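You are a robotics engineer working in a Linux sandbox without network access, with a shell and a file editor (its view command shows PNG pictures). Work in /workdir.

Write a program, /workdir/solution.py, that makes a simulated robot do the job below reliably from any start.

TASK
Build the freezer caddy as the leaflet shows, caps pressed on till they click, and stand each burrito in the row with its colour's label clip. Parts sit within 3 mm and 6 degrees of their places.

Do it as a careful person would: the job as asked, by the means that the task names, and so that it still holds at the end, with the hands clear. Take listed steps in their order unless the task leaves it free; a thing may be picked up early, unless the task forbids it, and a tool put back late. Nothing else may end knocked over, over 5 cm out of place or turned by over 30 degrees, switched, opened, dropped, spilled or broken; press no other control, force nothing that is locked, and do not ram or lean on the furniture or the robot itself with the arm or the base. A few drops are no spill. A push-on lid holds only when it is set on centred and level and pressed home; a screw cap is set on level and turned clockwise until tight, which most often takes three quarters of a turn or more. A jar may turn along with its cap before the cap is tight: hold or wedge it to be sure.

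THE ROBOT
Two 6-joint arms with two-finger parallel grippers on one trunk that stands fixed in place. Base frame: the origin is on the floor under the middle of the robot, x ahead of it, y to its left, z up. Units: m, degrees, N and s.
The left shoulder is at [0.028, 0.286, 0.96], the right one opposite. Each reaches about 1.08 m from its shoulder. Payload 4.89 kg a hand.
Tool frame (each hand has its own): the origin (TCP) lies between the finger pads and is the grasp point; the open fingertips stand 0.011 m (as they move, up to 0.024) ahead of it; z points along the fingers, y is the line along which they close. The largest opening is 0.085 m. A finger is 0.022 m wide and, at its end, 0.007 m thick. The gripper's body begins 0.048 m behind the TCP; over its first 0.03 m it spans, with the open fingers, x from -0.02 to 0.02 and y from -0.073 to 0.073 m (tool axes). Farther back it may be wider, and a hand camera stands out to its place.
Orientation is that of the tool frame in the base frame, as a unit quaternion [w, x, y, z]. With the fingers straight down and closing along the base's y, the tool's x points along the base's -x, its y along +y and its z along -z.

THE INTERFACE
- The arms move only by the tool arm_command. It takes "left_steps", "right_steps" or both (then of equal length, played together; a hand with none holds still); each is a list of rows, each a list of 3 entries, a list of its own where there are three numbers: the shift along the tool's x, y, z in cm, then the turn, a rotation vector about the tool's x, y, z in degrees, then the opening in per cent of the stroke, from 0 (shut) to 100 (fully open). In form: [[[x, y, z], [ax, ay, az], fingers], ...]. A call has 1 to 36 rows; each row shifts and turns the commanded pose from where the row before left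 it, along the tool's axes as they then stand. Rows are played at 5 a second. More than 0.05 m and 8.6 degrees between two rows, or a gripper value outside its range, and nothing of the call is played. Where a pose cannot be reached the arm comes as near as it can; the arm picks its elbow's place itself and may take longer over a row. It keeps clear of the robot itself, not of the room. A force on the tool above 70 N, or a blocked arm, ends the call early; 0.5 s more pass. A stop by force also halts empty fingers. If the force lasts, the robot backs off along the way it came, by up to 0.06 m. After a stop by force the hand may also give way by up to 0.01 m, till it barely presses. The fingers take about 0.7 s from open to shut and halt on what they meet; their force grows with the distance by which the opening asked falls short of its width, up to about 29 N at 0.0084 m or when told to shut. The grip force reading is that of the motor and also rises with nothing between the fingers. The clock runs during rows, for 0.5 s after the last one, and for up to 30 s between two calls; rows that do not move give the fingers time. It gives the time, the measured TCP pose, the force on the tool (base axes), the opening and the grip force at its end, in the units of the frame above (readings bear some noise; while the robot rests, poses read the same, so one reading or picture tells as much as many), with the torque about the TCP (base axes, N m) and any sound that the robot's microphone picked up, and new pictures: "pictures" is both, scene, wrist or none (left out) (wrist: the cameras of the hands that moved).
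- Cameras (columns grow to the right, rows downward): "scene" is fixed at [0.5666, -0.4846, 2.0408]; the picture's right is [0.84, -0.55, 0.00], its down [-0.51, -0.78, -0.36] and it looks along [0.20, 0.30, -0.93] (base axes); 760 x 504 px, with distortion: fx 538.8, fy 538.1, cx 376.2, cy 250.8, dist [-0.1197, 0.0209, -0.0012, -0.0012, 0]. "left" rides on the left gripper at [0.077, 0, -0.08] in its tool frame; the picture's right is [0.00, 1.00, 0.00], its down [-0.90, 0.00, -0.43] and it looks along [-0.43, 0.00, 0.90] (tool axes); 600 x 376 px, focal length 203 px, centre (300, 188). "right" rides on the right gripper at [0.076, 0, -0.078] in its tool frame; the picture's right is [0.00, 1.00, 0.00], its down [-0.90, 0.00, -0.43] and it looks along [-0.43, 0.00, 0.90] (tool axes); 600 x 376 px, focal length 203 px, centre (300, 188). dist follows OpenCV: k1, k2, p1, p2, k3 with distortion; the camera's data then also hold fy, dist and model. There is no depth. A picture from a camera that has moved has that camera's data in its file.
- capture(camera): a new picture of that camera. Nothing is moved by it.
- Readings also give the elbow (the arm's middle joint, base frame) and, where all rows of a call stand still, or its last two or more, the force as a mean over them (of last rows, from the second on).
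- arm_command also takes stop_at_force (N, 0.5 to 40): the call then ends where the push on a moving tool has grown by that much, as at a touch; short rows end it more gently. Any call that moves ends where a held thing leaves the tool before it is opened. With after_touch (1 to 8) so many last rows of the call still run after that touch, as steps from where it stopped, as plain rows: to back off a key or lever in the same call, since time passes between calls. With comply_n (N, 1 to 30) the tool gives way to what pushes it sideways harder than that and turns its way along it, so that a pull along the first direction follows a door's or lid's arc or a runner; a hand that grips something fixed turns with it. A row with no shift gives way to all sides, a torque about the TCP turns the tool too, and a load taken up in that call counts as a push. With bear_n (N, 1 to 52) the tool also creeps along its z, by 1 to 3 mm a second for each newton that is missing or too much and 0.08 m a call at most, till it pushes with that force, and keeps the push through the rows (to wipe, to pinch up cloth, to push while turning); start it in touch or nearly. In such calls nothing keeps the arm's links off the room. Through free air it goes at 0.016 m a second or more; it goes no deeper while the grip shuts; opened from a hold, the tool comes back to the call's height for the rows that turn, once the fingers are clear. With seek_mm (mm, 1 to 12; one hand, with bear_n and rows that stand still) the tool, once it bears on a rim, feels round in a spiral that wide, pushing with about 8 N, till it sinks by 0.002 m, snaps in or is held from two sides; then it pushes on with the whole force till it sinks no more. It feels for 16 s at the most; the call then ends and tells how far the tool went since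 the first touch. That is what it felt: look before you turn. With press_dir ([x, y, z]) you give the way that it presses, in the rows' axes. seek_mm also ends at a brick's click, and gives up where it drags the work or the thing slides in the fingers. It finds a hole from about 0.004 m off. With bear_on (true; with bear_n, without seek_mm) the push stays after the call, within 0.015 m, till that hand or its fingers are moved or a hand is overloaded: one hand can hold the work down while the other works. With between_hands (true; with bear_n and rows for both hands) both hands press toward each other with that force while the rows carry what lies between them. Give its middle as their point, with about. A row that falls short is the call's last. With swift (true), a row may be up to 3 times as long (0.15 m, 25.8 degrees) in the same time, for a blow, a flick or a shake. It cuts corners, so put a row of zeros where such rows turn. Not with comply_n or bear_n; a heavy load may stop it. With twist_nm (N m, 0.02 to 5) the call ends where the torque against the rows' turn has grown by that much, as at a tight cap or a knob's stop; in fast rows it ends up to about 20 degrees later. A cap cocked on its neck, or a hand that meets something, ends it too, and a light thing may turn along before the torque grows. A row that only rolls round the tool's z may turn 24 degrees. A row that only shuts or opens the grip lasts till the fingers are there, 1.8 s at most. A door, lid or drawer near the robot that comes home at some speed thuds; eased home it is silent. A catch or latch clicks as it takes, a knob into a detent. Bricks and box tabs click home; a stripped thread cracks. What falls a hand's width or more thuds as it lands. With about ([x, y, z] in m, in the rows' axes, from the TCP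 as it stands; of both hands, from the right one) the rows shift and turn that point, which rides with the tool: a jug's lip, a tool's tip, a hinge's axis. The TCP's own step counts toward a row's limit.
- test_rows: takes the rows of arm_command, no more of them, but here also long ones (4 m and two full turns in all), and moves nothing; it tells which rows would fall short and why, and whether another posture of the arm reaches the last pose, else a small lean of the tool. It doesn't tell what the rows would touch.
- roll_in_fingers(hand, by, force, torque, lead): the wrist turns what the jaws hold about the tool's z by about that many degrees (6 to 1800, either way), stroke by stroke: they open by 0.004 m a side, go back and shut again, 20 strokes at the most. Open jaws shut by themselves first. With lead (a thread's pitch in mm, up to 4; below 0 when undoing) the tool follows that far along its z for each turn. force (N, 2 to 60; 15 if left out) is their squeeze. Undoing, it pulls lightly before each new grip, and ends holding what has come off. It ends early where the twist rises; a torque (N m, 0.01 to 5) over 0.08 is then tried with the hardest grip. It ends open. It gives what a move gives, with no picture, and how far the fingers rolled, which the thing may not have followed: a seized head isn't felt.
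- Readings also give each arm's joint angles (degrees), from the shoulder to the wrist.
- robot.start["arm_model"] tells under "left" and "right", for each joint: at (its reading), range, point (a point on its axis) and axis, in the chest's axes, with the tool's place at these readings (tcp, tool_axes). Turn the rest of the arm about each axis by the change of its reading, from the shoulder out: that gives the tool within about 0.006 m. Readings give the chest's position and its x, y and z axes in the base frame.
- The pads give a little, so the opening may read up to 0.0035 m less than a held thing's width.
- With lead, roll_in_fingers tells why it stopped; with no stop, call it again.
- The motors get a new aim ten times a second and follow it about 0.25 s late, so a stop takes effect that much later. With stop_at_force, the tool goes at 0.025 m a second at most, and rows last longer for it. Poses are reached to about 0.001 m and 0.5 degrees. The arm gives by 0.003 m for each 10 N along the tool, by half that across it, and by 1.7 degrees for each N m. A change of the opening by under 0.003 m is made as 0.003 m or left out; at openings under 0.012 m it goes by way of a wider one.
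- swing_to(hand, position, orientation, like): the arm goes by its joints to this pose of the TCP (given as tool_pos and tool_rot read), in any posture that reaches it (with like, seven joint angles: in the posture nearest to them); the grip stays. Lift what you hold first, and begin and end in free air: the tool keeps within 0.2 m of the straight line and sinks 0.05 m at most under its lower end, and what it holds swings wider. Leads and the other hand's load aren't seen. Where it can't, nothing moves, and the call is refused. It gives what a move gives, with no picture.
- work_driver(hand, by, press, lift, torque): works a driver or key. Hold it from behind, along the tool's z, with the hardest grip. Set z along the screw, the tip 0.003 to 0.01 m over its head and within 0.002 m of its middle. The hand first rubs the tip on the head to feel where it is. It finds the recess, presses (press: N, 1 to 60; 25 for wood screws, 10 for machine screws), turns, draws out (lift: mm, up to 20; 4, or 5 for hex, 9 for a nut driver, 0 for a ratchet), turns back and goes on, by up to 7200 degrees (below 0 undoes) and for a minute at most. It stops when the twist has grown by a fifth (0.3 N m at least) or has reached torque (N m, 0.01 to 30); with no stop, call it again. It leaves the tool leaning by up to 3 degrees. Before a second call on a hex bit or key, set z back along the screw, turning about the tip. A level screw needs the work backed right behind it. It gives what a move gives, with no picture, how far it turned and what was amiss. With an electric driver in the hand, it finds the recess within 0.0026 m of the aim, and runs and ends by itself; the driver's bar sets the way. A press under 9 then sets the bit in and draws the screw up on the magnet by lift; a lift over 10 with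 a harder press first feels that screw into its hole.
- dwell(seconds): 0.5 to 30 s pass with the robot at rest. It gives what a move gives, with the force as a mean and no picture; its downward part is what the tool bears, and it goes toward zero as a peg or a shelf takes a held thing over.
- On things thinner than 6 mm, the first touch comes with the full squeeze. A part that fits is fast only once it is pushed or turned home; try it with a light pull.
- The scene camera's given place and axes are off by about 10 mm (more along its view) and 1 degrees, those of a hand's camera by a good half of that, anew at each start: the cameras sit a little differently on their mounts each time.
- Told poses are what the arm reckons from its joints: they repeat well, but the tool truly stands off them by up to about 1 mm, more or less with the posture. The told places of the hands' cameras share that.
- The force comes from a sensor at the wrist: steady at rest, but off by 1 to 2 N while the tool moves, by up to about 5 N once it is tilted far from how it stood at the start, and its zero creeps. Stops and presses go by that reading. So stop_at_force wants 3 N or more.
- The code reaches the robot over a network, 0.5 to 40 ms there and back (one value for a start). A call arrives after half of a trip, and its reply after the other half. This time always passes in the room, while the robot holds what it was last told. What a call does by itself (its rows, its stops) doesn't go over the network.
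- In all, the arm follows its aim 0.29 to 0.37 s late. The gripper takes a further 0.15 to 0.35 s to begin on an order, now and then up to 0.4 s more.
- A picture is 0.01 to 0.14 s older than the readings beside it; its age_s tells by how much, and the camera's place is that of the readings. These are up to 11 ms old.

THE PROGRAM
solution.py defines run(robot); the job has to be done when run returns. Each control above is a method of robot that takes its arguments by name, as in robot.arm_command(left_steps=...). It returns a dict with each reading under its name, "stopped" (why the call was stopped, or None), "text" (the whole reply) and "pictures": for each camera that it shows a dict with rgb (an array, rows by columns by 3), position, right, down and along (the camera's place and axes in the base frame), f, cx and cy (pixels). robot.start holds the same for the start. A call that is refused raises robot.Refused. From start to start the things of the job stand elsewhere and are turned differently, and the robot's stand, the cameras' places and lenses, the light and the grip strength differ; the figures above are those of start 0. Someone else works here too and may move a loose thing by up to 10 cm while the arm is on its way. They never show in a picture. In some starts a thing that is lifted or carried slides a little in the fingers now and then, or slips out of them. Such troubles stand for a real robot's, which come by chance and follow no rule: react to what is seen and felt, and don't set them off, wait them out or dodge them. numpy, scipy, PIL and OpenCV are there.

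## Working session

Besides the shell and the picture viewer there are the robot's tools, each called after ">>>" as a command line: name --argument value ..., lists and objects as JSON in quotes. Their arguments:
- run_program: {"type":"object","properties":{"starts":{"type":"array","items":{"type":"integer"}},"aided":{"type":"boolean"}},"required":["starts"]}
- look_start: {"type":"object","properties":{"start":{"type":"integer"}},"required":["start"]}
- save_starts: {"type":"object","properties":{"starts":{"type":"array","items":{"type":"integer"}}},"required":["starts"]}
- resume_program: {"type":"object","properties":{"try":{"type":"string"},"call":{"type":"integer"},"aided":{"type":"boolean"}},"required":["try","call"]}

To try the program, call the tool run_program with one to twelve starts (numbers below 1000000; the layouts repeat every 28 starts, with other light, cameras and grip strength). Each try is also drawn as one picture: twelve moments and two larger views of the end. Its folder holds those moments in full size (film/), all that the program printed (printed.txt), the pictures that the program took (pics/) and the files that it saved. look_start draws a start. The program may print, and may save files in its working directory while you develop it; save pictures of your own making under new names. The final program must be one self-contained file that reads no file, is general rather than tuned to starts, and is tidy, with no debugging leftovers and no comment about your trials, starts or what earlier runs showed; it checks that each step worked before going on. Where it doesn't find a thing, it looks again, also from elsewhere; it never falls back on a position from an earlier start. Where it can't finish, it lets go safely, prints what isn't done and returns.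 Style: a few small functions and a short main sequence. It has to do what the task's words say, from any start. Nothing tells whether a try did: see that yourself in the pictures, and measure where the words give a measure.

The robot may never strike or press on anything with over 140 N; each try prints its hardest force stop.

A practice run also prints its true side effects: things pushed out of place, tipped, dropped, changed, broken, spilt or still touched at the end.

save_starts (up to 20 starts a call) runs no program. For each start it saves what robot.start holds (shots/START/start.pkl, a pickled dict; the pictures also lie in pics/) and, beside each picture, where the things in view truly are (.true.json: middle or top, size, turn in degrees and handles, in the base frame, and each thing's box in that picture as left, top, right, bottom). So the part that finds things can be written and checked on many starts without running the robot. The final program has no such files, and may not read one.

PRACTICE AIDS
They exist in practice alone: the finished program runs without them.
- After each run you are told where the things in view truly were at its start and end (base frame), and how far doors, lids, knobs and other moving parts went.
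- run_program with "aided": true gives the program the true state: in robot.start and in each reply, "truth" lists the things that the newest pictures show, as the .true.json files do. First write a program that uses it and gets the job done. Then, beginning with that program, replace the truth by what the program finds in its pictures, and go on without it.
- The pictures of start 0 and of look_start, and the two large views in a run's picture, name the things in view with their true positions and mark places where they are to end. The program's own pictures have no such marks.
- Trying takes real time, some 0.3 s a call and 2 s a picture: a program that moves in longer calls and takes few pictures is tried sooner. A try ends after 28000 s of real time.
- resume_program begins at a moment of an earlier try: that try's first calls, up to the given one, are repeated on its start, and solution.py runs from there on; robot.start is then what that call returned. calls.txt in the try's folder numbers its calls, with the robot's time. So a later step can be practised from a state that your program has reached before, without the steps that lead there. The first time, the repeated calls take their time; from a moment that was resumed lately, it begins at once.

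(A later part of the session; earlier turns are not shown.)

View /workdir/v/ends045.png

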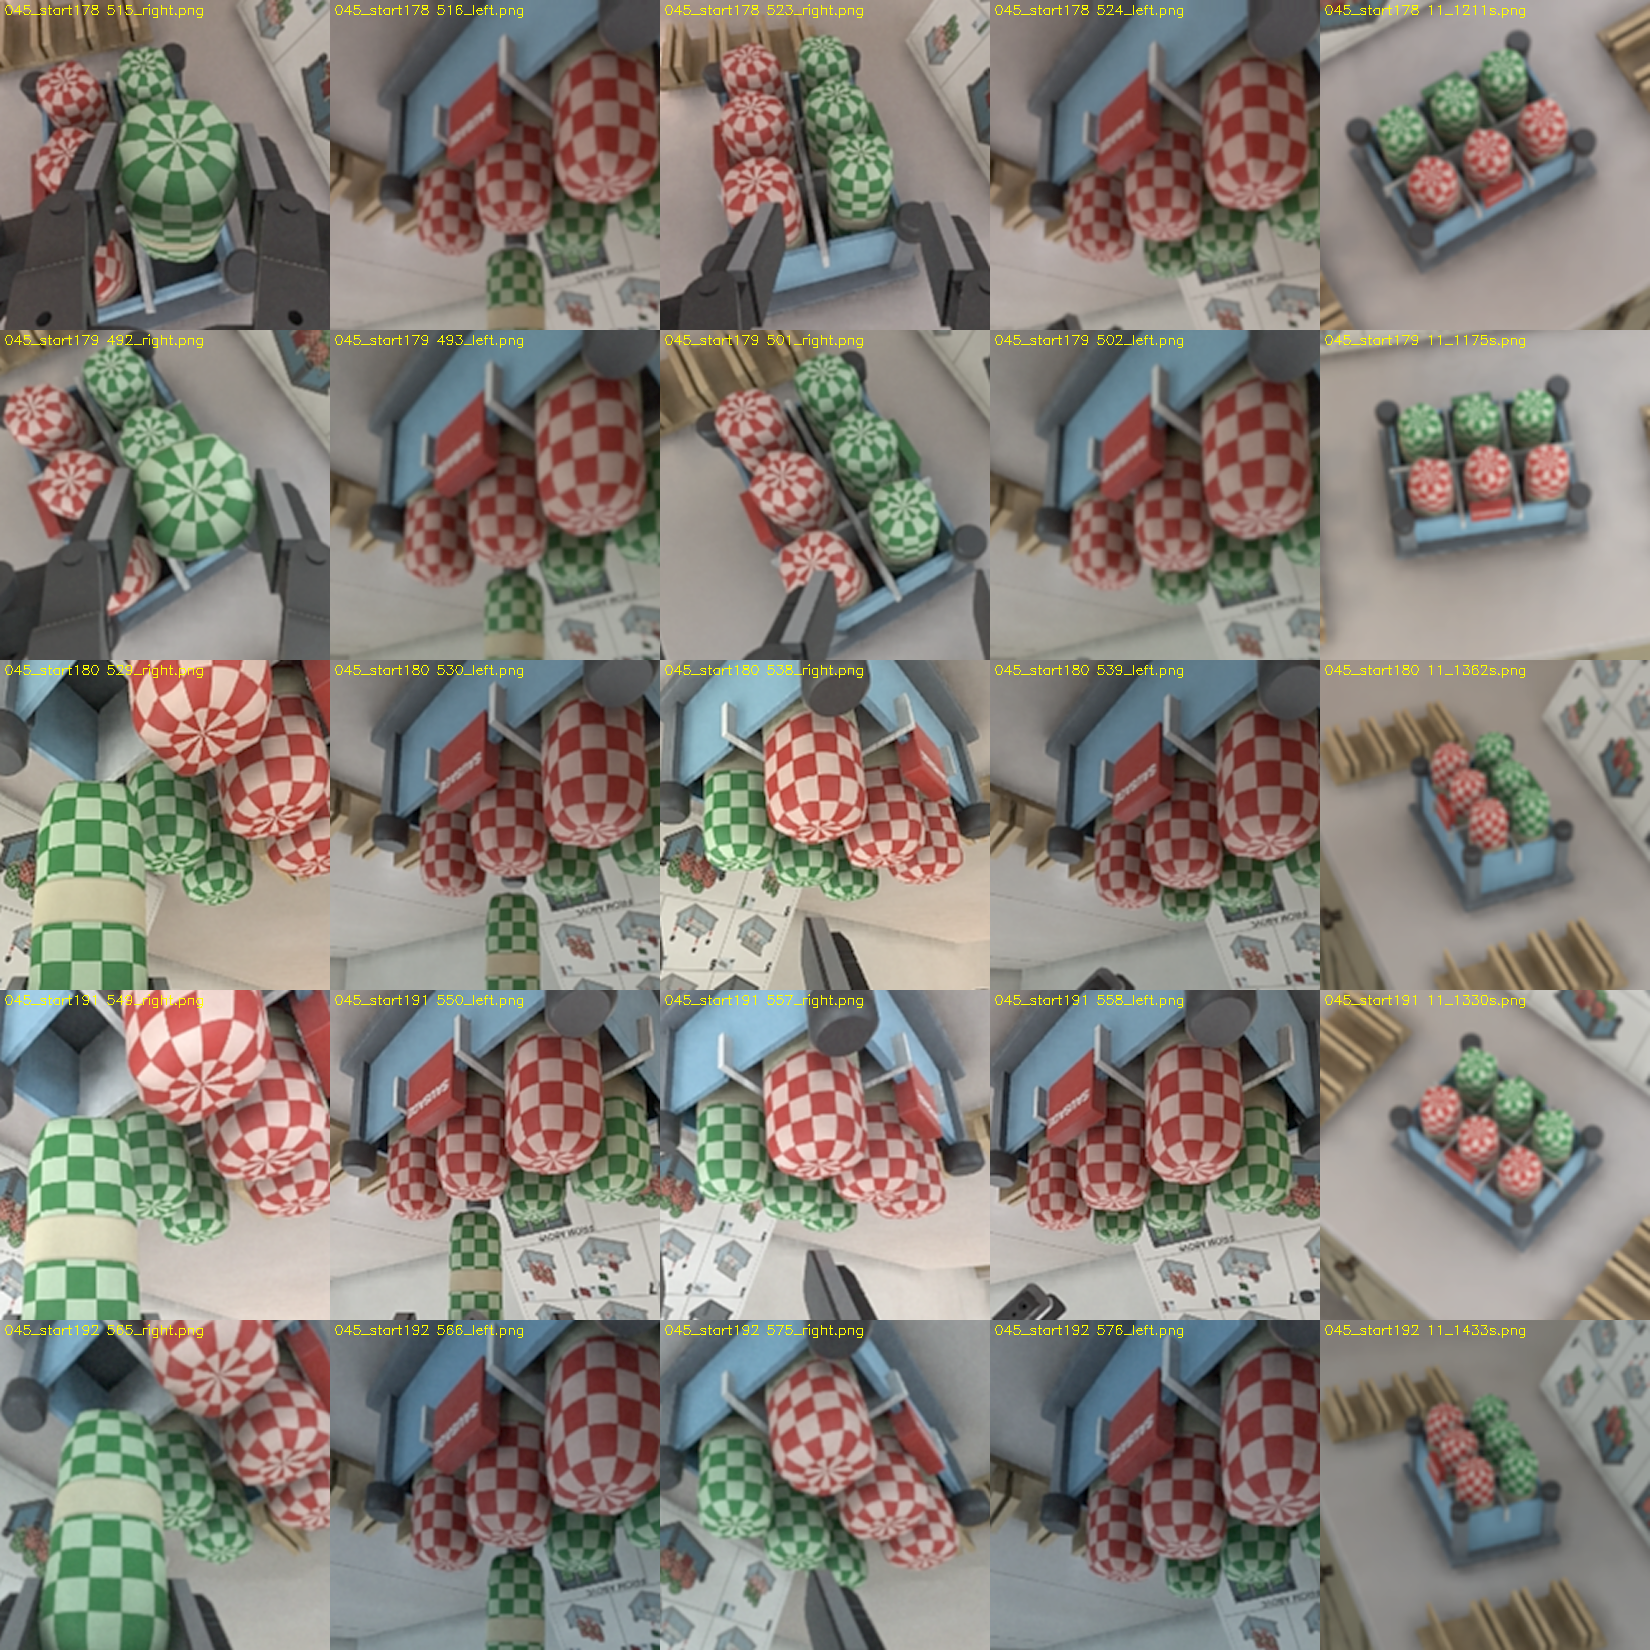

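```bash
cd /workdir && wc -l src/*; cat src/h_handle.py | sed -n 1,330p
```

```text
  106 src/a_geometry.py
  217 src/b_shapes.py
  162 src/c_arm.py
  308 src/d_vision.py
  220 src/e_plan.py
  108 src/f_bench.py
  154 src/g_survey.py
  414 src/h_handle.py
 1689 total


# ---------------------------------------------------------------- handling

def check_reach(arm, *poses):
    if not all(arm.reaches(pose, slack=5) for pose in poses):
        raise Misplanned(f"the {arm.name} arm would not reach")


def follow_part(bench, hold, part):
    """Look at the part with the hand that is about to grasp it; returns the hold for where it is now."""
    before, local = part.pose, part.local
    match = refit([bench.look(arm) for arm in (hold.arm, part.holder) if arm], part, bench.things, (8, 5, 3, 2))
    print("   before grasp", round(match, 2), offset(before, part.pose).round(1))  #DBG
    if match < MATCH:
        part.local = local
    if match < TRACE:
        raise Trouble(f"the {part.shape.name} is not where it was")
    return carried(hold, part.pose @ inv(before))


def approach(bench, hold, part):
    """Bring the open fingers round a part, anew if it is not where it seemed to be; returns the hold."""
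    seen = follow_part(bench, hold, part)
    for _ in range(3):
        hold = seen
        check_reach(hold.arm, hold.away, hold.tool, hold.above)
        hold.arm.move([hold.away, hold.tool], step=4, stop_at_force=6)
        seen = follow_part(bench, hold, part)
        if within(hold.tool, seen.tool, 5 + part.shape.rounding / 4, 10):
            return hold
    raise Trouble(f"the {part.shape.name} keeps moving")


def close_in(bench, hold, part):
    """Go to a part and shut the fingers on it; returns the hold as it was made."""
    arm, grasp = hold.arm, hold.grasp
    arm.grip(min(arm.opening, grasp.opening))
    bench.travel(arm, hold.away)
    arm.grip(grasp.opening)
    try:
        hold = approach(bench, hold, part)
        arm.settle(hold.tool)
        arm.grip(0)
        print("   gripped", round(arm.gap, 1), offset(hold.tool, arm.pose).round(1), arm.force)  #DBG
        if not -3.5 < arm.gap - grasp.width < 7:
            raise Trouble(f"the {part.shape.name} was not grasped")
    except Trouble:
        arm.grip(grasp.opening)
        arm.follow([arm.pose @ shift(z=offset(arm.pose, hold.away)[2])], step=15)
        raise
    part.local, part.holder, arm.grasp, arm.sag = inv(grasp.pose), arm, grasp, part.shape.sag
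    return hold


def take(bench, hold, part):
    """Grasp a part and lift it clear, unless it is in hand already."""
    if not part.holder:
        bench.stand_by(bench.other(hold.arm))
        hold.arm.move([close_in(bench, hold, part).above], step=10)


def post_lookout(bench, hold):
    """Bring the free hand's camera to where it sees the held part over its place, from another side if it can."""
    arm, lookout = hold.arm, bench.other(hold.arm)
    sweep = [link for tool in (hold.tool, hold.away) for link in arm.body(arm.posture(tool), hold.grasp.opening)]
    target = (2 * hold.pose + bench.base.pose)[:3, 3] / 3 + [0, 0, 20]
    heading = np.degrees(np.arctan2(*-(inv(bench.site) @ hold.tool)[1::-1, 0]))
    stops = product((260, 320, 400), (55, 45), (45, 30, 60, 15, 80))
    for distance, tilt, side in sorted(stops, key=lambda stop: abs(90 - lookout.side * stop[2] - heading) < 25):
        pose = lookout.looking(target, bench.site @ pointing(90 - lookout.side * side, tilt), distance)
        if lookout.reaches(pose) and bench.margin(lookout, pose, sweep) > 25:
            print("   lookout", distance, tilt, side)  #DBG
            return bench.travel(lookout, pose)


def inspect(bench, arm, part, tight, starts, loose):
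    """Refit the caddy and a part to both hands' pictures; returns how well the part matches.

    Small errors are allowed for first, then a caddy that was pushed, then a part that is far off."""
    views, base = (bench.look(arm), bench.look(bench.other(arm))), bench.base
    sights = list(product(views, {base, part, *bench.built()}))
    frames = {base: [1.5, 1.5, 0.7, 0, 0, 0.7], part: tight, views[1]: [1.2, 1.2, 1.2, 0.2, 0.2, 0.2]}
    before = [frame.local for frame in frames]  #DBG
    match = fit(sights, bench.things, frames)
    pushed = reconsider(bench, views, base, match[base], [base.local], [6, 6, 0, 0, 0, 3])
    if reconsider(bench, views, part, match[part], starts, loose) or pushed:
        print("   (reconsidered)", pushed, round(match[base], 2), round(match[part], 2))  #DBG
        match = fit(sights, bench.things, frames)
    print("   inspect @%d" % views[0].n, round(match[bench.base], 2), round(match[part], 2), *[offset(b, f.local).round(1) for b, f in zip(before, frames)][:2], truth_error(bench, part))  #DBG
    if match[base] < MATCH * 0.7:
        raise Trouble("the caddy is not where it was")
    return match[part]


def find_in_hand(bench, arm, part):
    """See how the held part sits in the fingers, where it may have slid or swung; returns how well it matches."""
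    swing, twist = 6 if part.shape.radius > 40 else 0.4, 4 if part.shape.rounding > 10 else 0.3
    starts = [inv(arm.pose) @ shift(z=-slide) @ arm.pose @ turn(y=swing * angle) @ part.local
              for slide, angle in product((0, 8, 16, 24), (0, 1.7, -1.7))]
    return inspect(bench, arm, part, [2, 0.3, 1, 0.2, 0.4, 0.2], starts, [5, twist / 2, 5, twist, swing, twist])


def rock(arm, part):
    """Press a panel down lightly while swaying it a little each way, for it to find its grooves."""
    ways = (0, 1.3, 0), (1.3, 0, 0), (0, 0, 0.9), (0, 0.9, 0.9), (0, 0.9, -0.9)
    sways = [shift(side * x, side * y) @ turn(z=side * angle) for (x, y, angle), side in product(ways, (1, -1))]
    arm.follow([part.pose @ sway @ inv(part.local) for sway in [*sways, STILL] for _ in range(3)],
               bear_n=5, press_dir=list(-arm.pose[2, :3]))


def lower(arm, part, tool, goal):
    """Push the held part straight down; tells whether it went home."""
    if part.shape is CAP:
        arm.follow([shift(z=-18) @ tool, tool], step=3, stop_at_force=20)
        return "snap" in arm.heard
    arm.follow([shift(z=-4) @ tool, tool], step=2, stop_at_force=4.5)
    return not arm.stopped or (part.pose - goal)[2, 3] < (8 if part.shape.radius > 40 else 4.5)


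def let_go(hold, part, local, holder=None):
    """Open the fingers and draw them back."""
    arm = hold.arm
    arm.grip(hold.grasp.opening)
    part.local, part.holder = local, holder
    arm.move([arm.pose @ inv(hold.tool) @ hold.away], step=10)


def check_seat(bench, arm, part):
    """See that a part has stayed in its place after the fingers left it."""
    seat, play = part.local, 3 if part.shape.rounding > 10 else 1
    match = inspect(bench, arm, part, [play, play, 0.7, play, play, 1],
                    [shift(z=lift) @ seat for lift in (0, 8, 16)], [play, play, 4, play, play, 1])
    if part.shape is not CAP and (match < TRACE or (part.local - seat)[2, 3] > 3 + 2 * play):
        part.attach(None)
        raise Trouble(f"the {part.shape.name} did not stay in its place")
    part.local = part.local if play > 1 else seat


def insert(bench, hold, part, goal):
    """Lower the held part into the caddy, trying a little to each side while it meets a rim."""
    arm, base = hold.arm, bench.base
    release, hover = inv(base.pose) @ hold.pose, shift(z=(hold.above - hold.tool)[2, 3])
    bench.travel(arm, arm.drawn_in(shift(z=arm.sag) @ hold.above))
    post_lookout(bench, hold)
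    for x, y in part.shape.offsets:
        match = find_in_hand(bench, arm, part)
        tool = base.pose @ release @ shift(x, y) @ inv(part.local)
        if match < (MATCH if x or y else 0) or not within(inv(arm.grasp.pose), part.local, 45, 25):
            raise Trouble(f"the {part.shape.name} sits badly in the fingers")
        check_reach(arm, hover @ tool, tool)
        arm.settle(hover @ tool)
        home = lower(arm, part, tool, base.pose @ goal)
        if not home and part.shape in PANELS:
            print("   ROCK at", offset(tool, arm.pose).round(1))  #DBG
            rock(arm, part)
            home = lower(arm, part, tool, base.pose @ goal)
        print("   lowered" if home else "   JAMMED", (x, y), bool(arm.stopped), arm.heard, offset(tool, arm.pose).round(1), arm.force, round(arm.gap, 1))  #DBG
        if home:
            break
        arm.move([hover @ tool], step=10)
    else:
        raise Trouble(f"the {part.shape.name} does not go home")
    let_go(hold, part, shift(z=(goal - release)[2, 3]) @ release, base)
    check_seat(bench, arm, part)


def free_spots(bench, part, claimed):
    """Other poses in which a part could rest, the handiest first. A panel stands only in a rack."""
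    shape, obstacles = part.shape, bench.without(part)[1:] + claimed

    def cost(place):
        middle = placed(place, np.array([[0, 0, 20]]))
        space = min(thing.shape.distance(placed(inv(thing.pose), middle))[0] for thing in obstacles)
        return place[0, 3] + norm((place - part.pose)[:2, 3]) + 6 * max(shape.radius + 60 - space, 0)

    if shape in PANELS:
        others = [thing for thing in obstacles if not thing.is_a(RACK)]
        yield from (slot for slot in bench.free_slots(SLOTS[:-1])
                    if clearance([Thing(shape, shift(z=lift) @ slot) for lift in (0, 50)], others) > 5)
    places = sorted((bench.site @ shift(x, y) for x in range(-520, 521, 40) for y in range(-120, 121, 40)), key=cost)
    for place, rest, yaw in product(places[:24:2], shape.rests[shape in PANELS:], range(0, 360, 30)):
        spot = place @ turn(z=yaw) @ rest
        if (clearance([Thing(shape, spot)], obstacles) > 15
                and not any(within(spot @ twin, part.pose, 30, 20) for twin in shape.twins)):
            yield spot


def check_spot(bench, arm, part):
    """See that a part is where it was left."""
    before = part.pose  #DBG
    match = refit([bench.look(arm)], part, bench.things, (14, 10, 6, 4, 2))
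    print("   left at", round(match, 2), offset(before, part.pose).round(1), truth_error(bench, part))  #DBG
    if match < MATCH:
        raise Trouble(f"the {part.shape.name} did not stay where it was put")


def put_down(bench, hold, part):
    """Lower the held part till it rests and let it go. At a rack it is tried to each side until it enters its slot."""
    arm = hold.arm
    bench.travel(arm, arm.drawn_in(shift(z=arm.sag) @ hold.above))
    racks = [rack for rack in bench.loose(RACK) if clearance([Thing(part.shape, hold.pose)], [rack]) < 5]
    for rack in racks:
        before = rack.pose
        if refit([bench.look(arm)], rack, bench.things) < MATCH:
            rack.local = before
        print("   rack", offset(before, rack.pose).round(1))  #DBG
        hold = carried(hold, rack.pose @ inv(before))
    for trial in (carried(hold, shift(*hold.pose[:3, 1] * aside)) for aside in (0, 2, -2, 4, -4)):
        arm.follow([trial.above, shift(z=-15) @ trial.tool], step=2, stop_at_force=4.5)
        if not racks or (arm.pose - trial.tool)[2, 3] < 17:
            let_go(trial, part, trial.pose)
            return check_spot(bench, arm, part)
        arm.move([trial.above], step=10)
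    raise Trouble(f"the {part.shape.name} does not go into the rack")


def set_aside(bench, part, goal=None, limit=np.inf, claimed=()):
    """Move a part to a free spot, if asked to one from where it can be taken to a goal at a limited cost.

    Tells whether there is such a spot."""
    shape, obstacles = part.shape, bench.without(part)
    takes = pickups(part, bench.arms, obstacles, shape.skews)

    def onward(spot):
        return direct(shape, pickups(Thing(shape, spot), bench.arms, obstacles), goal, obstacles, shape.drops)

    def plans():
        for spot in free_spots(bench, part, list(claimed)):
            then = [] if goal is None else onward(spot)
            now = then is not None and total_cost(then) < limit and direct(shape, takes, spot, obstacles)
            if now:
                yield [*now, *then]

    plan = any(feasible(takes, obstacles)) and min(islice(plans(), 6), key=total_cost, default=None)
    if plan:
        print("MOVE", shape.name, describe(bench, part), "to", describe(bench, Thing(shape, plan[1].pose)), *map(describe_hold, plan))  #DBG
        take(bench, plan[0], part)
        put_down(bench, plan[1], part)
    return bool(plan)


def hand_over(bench, part, goal):
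    """Pass a part to the other hand, into a grasp that suits its goal, or else one that suits passing it back.

    Tells whether there is a way."""
    obstacles = bench.without(part)
    places = [placed(bench.site, np.array(place)) for place in product((-200, 0, 200), (-50,), (120, 170, 220))]
    takes = list(feasible(pickups(part, bench.arms, obstacles, part.shape.skews), obstacles))
    way = partial(relay, part.shape, arms=bench.arms, places=places, obstacles=obstacles)
    flips = (way(takes, bench.site @ shift(0, -80, 200) @ turn(y=angle)) for angle in (180, 90, 60, 0))
    plan = takes and (way(takes, goal) or next((flip for flip in flips if flip and way(flip[2:], goal)), None))
    if plan:
        print("PASS", part.shape.name, describe(bench, part), *map(describe_hold, plan), (inv(bench.site) @ plan[1].pose)[:3, 3])  #DBG
        first, give, receive = plan
        take(bench, first, part)
        bench.stand_by(receive.arm)
        bench.travel(give.arm, give.tool)
        close_in(bench, receive, part)
        give.arm.grip(give.grasp.opening)
        give.arm.move([give.away], step=10)
        bench.stand_by(give.arm)
    return bool(plan)


def drag(bench, part, plan):
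    """Slide a part along with the fingertips pressed on it, if there is a plan for that; tells whether there is."""
    if plan:
        arm, tool, motions, _ = plan
        print("DRAG", part.shape.name, describe(bench, part), "to", describe(bench, Thing(part.shape, motions[-1] @ part.pose)).split("TRUE")[0], len(motions), "of", len(plan.poses), arm.name, arm.posture(tool).round())  #DBG
        bench.stand_by(bench.other(arm))
        arm.grip(0)
        arm.pressed.append(tool)
        bench.travel(arm, shift(z=40) @ tool)
        arm.follow([shift(z=-10) @ tool], step=2, stop_at_force=3.5)
        print("   touched", offset(tool, arm.pose).round(1), arm.force)  #DBG
        arm.follow([motion @ arm.pose for motion in motions], step=7, bear_n=4, press_dir=list(-tool[2, :3]))
        print("   dragged", offset(motions[-1] @ tool, arm.pose).round(1), arm.force)  #DBG
        arm.move([shift(z=40) @ motions[-1] @ tool], step=10)
        part.local = motions[-1] @ part.pose
        check_spot(bench, arm, part)
    return bool(plan)


def make_room(bench, part):
    """Move a loose part that keeps this one from being grasped or dragged; if none does, drag it.

    Tells whether there is a way."""
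    others = [thing for thing in bench.loose_parts() if thing is not part]
    fixed = bench.without(part, *others)
    claims = [claim(hold.arm, [hold.tool, hold.away], hold.grasp.opening, part.shape, [shift(z=20) @ part.pose])
              for hold in feasible(pickups(part, bench.arms, fixed, part.shape.skews), fixed)]
    plan = not claims and haul(part, bench.site, bench.arms, fixed)
    if plan:
        claims = [claim(plan.arm, [motion @ plan.tool for motion in [STILL, *plan.motions]], 0, part.shape, plan.poses)]
    options = {tuple(thing for thing in others if clearance(space, [thing]) < 5): space for space in claims[::-1]}
    if plan and () in options:
        return drag(bench, part, plan)
    return bool(options) and (any(set_aside(bench, thing, claimed=options[blocking])
                                  for blocking in sorted(options, key=len)[:6] for thing in blocking)
                              or drag(bench, part, haul(part, bench.site, bench.arms, bench.without(part))))


def rearrange(bench, parts, goal):
    """Make it easier to bring one of these parts to goal: by another grasp, by more room round it or by a drag.

    Failing that, the fingers are allowed a tighter fit."""
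    ways = (hand_over, set_aside) if parts[0].shape in PANELS else (set_aside, hand_over)
    lying = [part for part in parts if not part.holder]
    if not (any(way(bench, part, goal) for way in ways for part in parts)
            or any(make_room(bench, part) for part in lying)):
        if not lying or lying[0].brush >= 4:
            raise Trouble(f"the {parts[0].shape.name} is out of reach")
        print("BRUSH", lying[0].brush + 2)  #DBG
        for part in lying:
            part.brush += 2


def easiest(bench, parts, goal):
    """The one of these like parts that is best taken straight to goal, and the holds for that, if there are any."""
    shape = parts[0].shape
    for skews in ((0,), shape.skews):
        plans = {part: direct(shape, pickups(part, bench.arms, bench.without(part), skews), goal,
                              bench.without(part), shape.drops) for part in parts}
        part = min(filter(plans.get, parts), key=lambda part: total_cost(plans[part]), default=None)
        if part:
            return part, plans[part]
    return None, None
```

```bash
cd /workdir && ls runs | tail -30; grep -n -i "burrito" runs/040_*/log.txt | head -60
```

```text
037_start137
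037_start138
038_start134
039_start139
039_start145
039_start146
039_start147
039_start154
040_start155
040_start156
040_start157
040_start158
040_start159
041_start160
041_start161
041_start162
041_start168
041_start169
042_start169
043_start169
044_start170
044_start171
044_start172
044_start176
044_start177
045_start178
045_start179
045_start180
045_start191
045_start192
runs/040_start155/log.txt:12:  found  red burrito [0.82]  @40 t123 (-374 124 21 up+y yaw -26) 
runs/040_start155/log.txt:13:  found  red burrito [0.84]  @40 t123 (-389 -119 21 up+y yaw -4) 
runs/040_start155/log.txt:14:  found  red burrito [0.79]  @40 t123 (-389 -43 21 up+y yaw -179) 
runs/040_start155/log.txt:15:  found  green burrito [0.85]  @40 t123 (379 157 21 up+y yaw -145) 
runs/040_start155/log.txt:16:  found  green burrito [0.8]  @40 t123 (409 -122 21 up+y yaw -6) 
runs/040_start155/log.txt:17:  found  green burrito [0.84]  @40 t123 (401 -43 21 up+y yaw 1) 
runs/040_start155/log.txt:146:red burrito @376 t930 (-374 124 21 up+y yaw -26)  [L c26 t53 r0 e52 s45 o52 g(-6 36)] [L c16 t37 r0 e50 s45 o52 g(-6 36)]
runs/040_start155/log.txt:155:red burrito @397 t989 (-389 -43 21 up+y yaw -179)  [L c14 t30 r0 e83 s-58 o52 g(-9 40)] [L c37 t60 r0 e89 s-3 o52 g(-9 40)]
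runs/040_start155/log.txt:163:red burrito @415 t1042 (-389 -119 21 up+y yaw -4)  [L c27 t53 r0 e122 s63 o52 g(-6 36)] [L c14 t37 r0 e86 s-7 o52 g(-6 36)]
runs/040_start155/log.txt:171:green burrito @437 t1098 (409 -122 21 up+y yaw -6)  [R c26 t53 r-0 e35 s-37 o52 g(-6 43)] [R c17 t37 r0 e69 s-4 o52 g(-6 43)]
runs/040_start155/log.txt:180:green burrito @460 t1158 (401 -43 21 up+y yaw 1)  [R c26 t45 r0 e65 s108 o52 g(-7 42)] [R c37 t45 r0 e70 s44 o52 g(-7 42)]
runs/040_start155/log.txt:188:green burrito @480 t1212 (379 157 21 up+y yaw -145)  [R c36 t45 r-0 e33 s147 o52 g(-7 42)] [R c37 t45 r0 e70 s49 o52 g(-7 42)]
runs/040_start156/log.txt:12:  found  red burrito [0.74]  @39 t122 (-397 -127 21 up+y yaw -173) 
runs/040_start156/log.txt:13:  found  red burrito [0.77]  @39 t122 (-393 -53 21 up+y yaw -179) 
runs/040_start156/log.txt:14:  found  red burrito [0.76]  @39 t122 (-414 135 21 up+y yaw -178) 
runs/040_start156/log.txt:15:  found  green burrito [0.85]  @39 t122 (398 -129 21 up+y yaw -4) 
runs/040_start156/log.txt:16:  found  green burrito [0.79]  @39 t122 (398 -53 21 up+y yaw 1) 
runs/040_start156/log.txt:17:  found  green burrito [0.75]  @39 t122 (364 102 21 up+y yaw -5) 
runs/040_start156/log.txt:144:red burrito @359 t920 (-393 -53 21 up+y yaw -179)  [L c22 t45 r0 e66 s-48 o52 g(-7 35)] [L c20 t45 r0 e40 s42 o52 g(-7 35)]
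runs/040_start156/log.txt:153:red burrito @378 t977 (-397 -127 21 up+y yaw -173)  [L c14 t30 r0 e82 s-48 o52 g(-9 40)] [L c39 t60 r0 e80 s-3 o52 g(-9 40)]
runs/040_start156/log.txt:161:red burrito @401 t1035 (-414 135 21 up+y yaw -178)  [L c28 t53 r-0 e77 s83 o52 g(-6 36)] [L c14 t37 r0 e77 s-7 o52 g(-6 36)]
runs/040_start156/log.txt:169:green burrito @419 t1084 (398 -53 21 up+y yaw 1)  [R c26 t45 r0 e57 s112 o52 g(-7 42)] [R c29 t45 r0 e71 s-2 o52 g(-7 42)]
runs/040_start156/log.txt:177:green burrito @443 t1145 (398 -129 21 up+y yaw -4)  [R c31 t45 r0 e72 s107 o52 g(-7 42)] [R c37 t45 r0 e65 s46 o52 g(-7 42)]
runs/040_start156/log.txt:186:MOVE green burrito @464 t1202 (364 102 21 up+y yaw -5)  to @464 t1202 (400 0 21 up+x yaw -60)  [R c450 t33 r15 e20 s-58 o72 g(14 36)] [R c19 t30 r0 e53 s63 o52 g(14 36)] [R c35 t60 r-0 e69 s-121 o52 g(-5 44)] [R c21 t30 r0 e48 s-42 o52 g(-5 44)]
runs/040_start156/log.txt:191:green burrito @477 t1265 (404 7 21 up+x yaw -65)  [R c36 t60 r-0 e71 s-130 o52 g(-5 44)] [R c21 t30 r0 e48 s-42 o52 g(-5 44)]
runs/040_start157/log.txt:12:  found  red burrito [0.84]  @40 t120 (-388 -126 21 up+y yaw 177) 
runs/040_start157/log.txt:13:  found  red burrito [0.75]  @40 t120 (-389 -51 21 up+y yaw -178) 
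runs/040_start157/log.txt:14:  found  red burrito [0.76]  @40 t120 (-369 88 21 up+y yaw -170) 
runs/040_start157/log.txt:15:  found  green burrito [0.9]  @40 t120 (402 -113 21 up+y yaw -3) 
runs/040_start157/log.txt:16:  found  green burrito [0.83]  @40 t120 (400 -37 21 up+y yaw -178) 
runs/040_start157/log.txt:17:  found  green burrito [0.79]  @40 t120 (373 87 21 up+y yaw -8) 
runs/040_start157/log.txt:134:red burrito @338 t838 (-388 -126 21 up+y yaw 177)  [L c26 t53 r-0 e119 s46 o52 g(-6 36)] [L c15 t37 r0 e75 s39 o52 g(-6 36)]
runs/040_start157/log.txt:142:red burrito @360 t902 (-369 88 21 up+y yaw -170)  [L c23 t45 r0 e56 s-53 o52 g(-7 42)] [L c27 t45 r0 e99 s-10 o52 g(-7 42)]
runs/040_start157/log.txt:150:red burrito @384 t962 (-389 -51 21 up+y yaw -178)  [L c26 t53 r-0 e112 s56 o52 g(-6 36)] [L c15 t37 r0 e100 s-31 o52 g(-6 36)]
runs/040_start157/log.txt:158:green burrito @408 t1023 (402 -113 21 up+y yaw -3)  [R c31 t60 r-0 e52 s-36 o52 g(-5 44)] [R c11 t30 r0 e54 s3 o52 g(-5 44)]
runs/040_start157/log.txt:166:green burrito @433 t1087 (400 -37 21 up+y yaw -178)  [R c26 t45 r-0 e65 s98 o52 g(-7 42)] [R c38 t45 r0 e68 s35 o52 g(-7 42)]
runs/040_start157/log.txt:174:green burrito @456 t1144 (373 87 21 up+y yaw -8)  [R c58 t47 r15 e24 s-60 o52 g(-12 47)] [R c39 t45 r0 e75 s24 o52 g(-12 47)]
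runs/040_start158/log.txt:12:  found  red burrito [0.88]  @40 t124 (-314 175 21 up+y yaw -29) 
runs/040_start158/log.txt:13:  found  red burrito [0.74]  @40 t124 (-374 -93 21 up+y yaw 174) 
runs/040_start158/log.txt:14:  found  red burrito [0.81]  @40 t124 (-394 -19 21 up+y yaw 177) 
runs/040_start158/log.txt:15:  found  green burrito [0.83]  @40 t124 (410 -140 21 up+y yaw -8) 
runs/040_start158/log.txt:16:  found  green burrito [0.89]  @40 t124 (394 -64 21 up+y yaw -2) 
runs/040_start158/log.txt:17:  found  green burrito [0.88]  @40 t124 (374 68 21 up+y yaw -166) 
runs/040_start158/log.txt:143:red burrito @359 t935 (-374 -93 21 up+y yaw 174)  [L c22 t45 r0 e84 s-51 o52 g(-7 35)] [L c20 t45 r0 e50 s45 o52 g(-7 35)]
runs/040_start158/log.txt:151:red burrito @383 t998 (-394 -19 21 up+y yaw 177)  [L c14 t30 r0 e80 s-63 o52 g(-9 40)] [L c37 t60 r0 e87 s-2 o52 g(-9 40)]
runs/040_start158/log.txt:159:red burrito @404 t1056 (-314 175 21 up+y yaw -29)  [L c24 t45 r-0 e47 s-89 o52 g(-7 35)] [L c18 t45 r0 e89 s-5 o52 g(-7 35)]
runs/040_start158/log.txt:167:green burrito @424 t1110 (394 -64 21 up+y yaw -2)  [R c26 t45 r0 e52 s105 o52 g(-7 42)] [R c28 t45 r0 e66 s-1 o52 g(-7 42)]
runs/040_start158/log.txt:175:green burrito @446 t1168 (410 -140 21 up+y yaw -8)  [R c32 t45 r0 e67 s101 o52 g(-7 42)] [R c37 t45 r0 e58 s47 o52 g(-7 42)]
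runs/040_start158/log.txt:183:green burrito @467 t1224 (374 68 21 up+y yaw -166)  [R c39 t45 r-0 e17 s124 o52 g(-7 42)] [R c37 t45 r0 e65 s34 o52 g(-7 42)]
runs/040_start159/log.txt:12:  found  red burrito [0.68]  @40 t124 (-395 -41 21 up+y yaw -180) 
runs/040_start159/log.txt:13:  found  red burrito [0.79]  @40 t124 (-378 -118 21 up+y yaw -9) 
runs/040_start159/log.txt:14:  found  red burrito [0.7]  @40 t124 (-404 53 21 up+y yaw -167) 
runs/040_start159/log.txt:15:  found  green burrito [0.7]  @40 t124 (405 -109 21 up+y yaw -2) 
runs/040_start159/log.txt:16:  found  green burrito [0.76]  @40 t124 (409 92 21 up+y yaw -162) 
runs/040_start159/log.txt:17:  found  green burrito [0.71]  @40 t124 (393 -35 21 up+y yaw 3) 
runs/040_start159/log.txt:130:red burrito @319 t828 (-404 53 21 up+y yaw -167)  [L c26 t53 r0 e42 s-45 o52 g(-6 36)] [L c15 t37 r0 e61 s38 o52 g(-6 36)]
runs/040_start159/log.txt:138:red burrito @343 t889 (-395 -41 21 up+y yaw -180)  [L c23 t45 r-0 e101 s67 o52 g(-7 42)] [L c27 t45 r0 e87 s-10 o52 g(-7 42)]
runs/040_start159/log.txt:140:TROUBLE the red burrito is not where it was @348
runs/040_start159/log.txt:142:  doubted red burrito @381 t1012 (-395 -41 21 up+y yaw -180) 
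runs/040_start159/log.txt:143:  found again red burrito [0.68 0.62 0.62 0.62]  @381 t1012 (-406 54 21 up+y yaw -178) 
```

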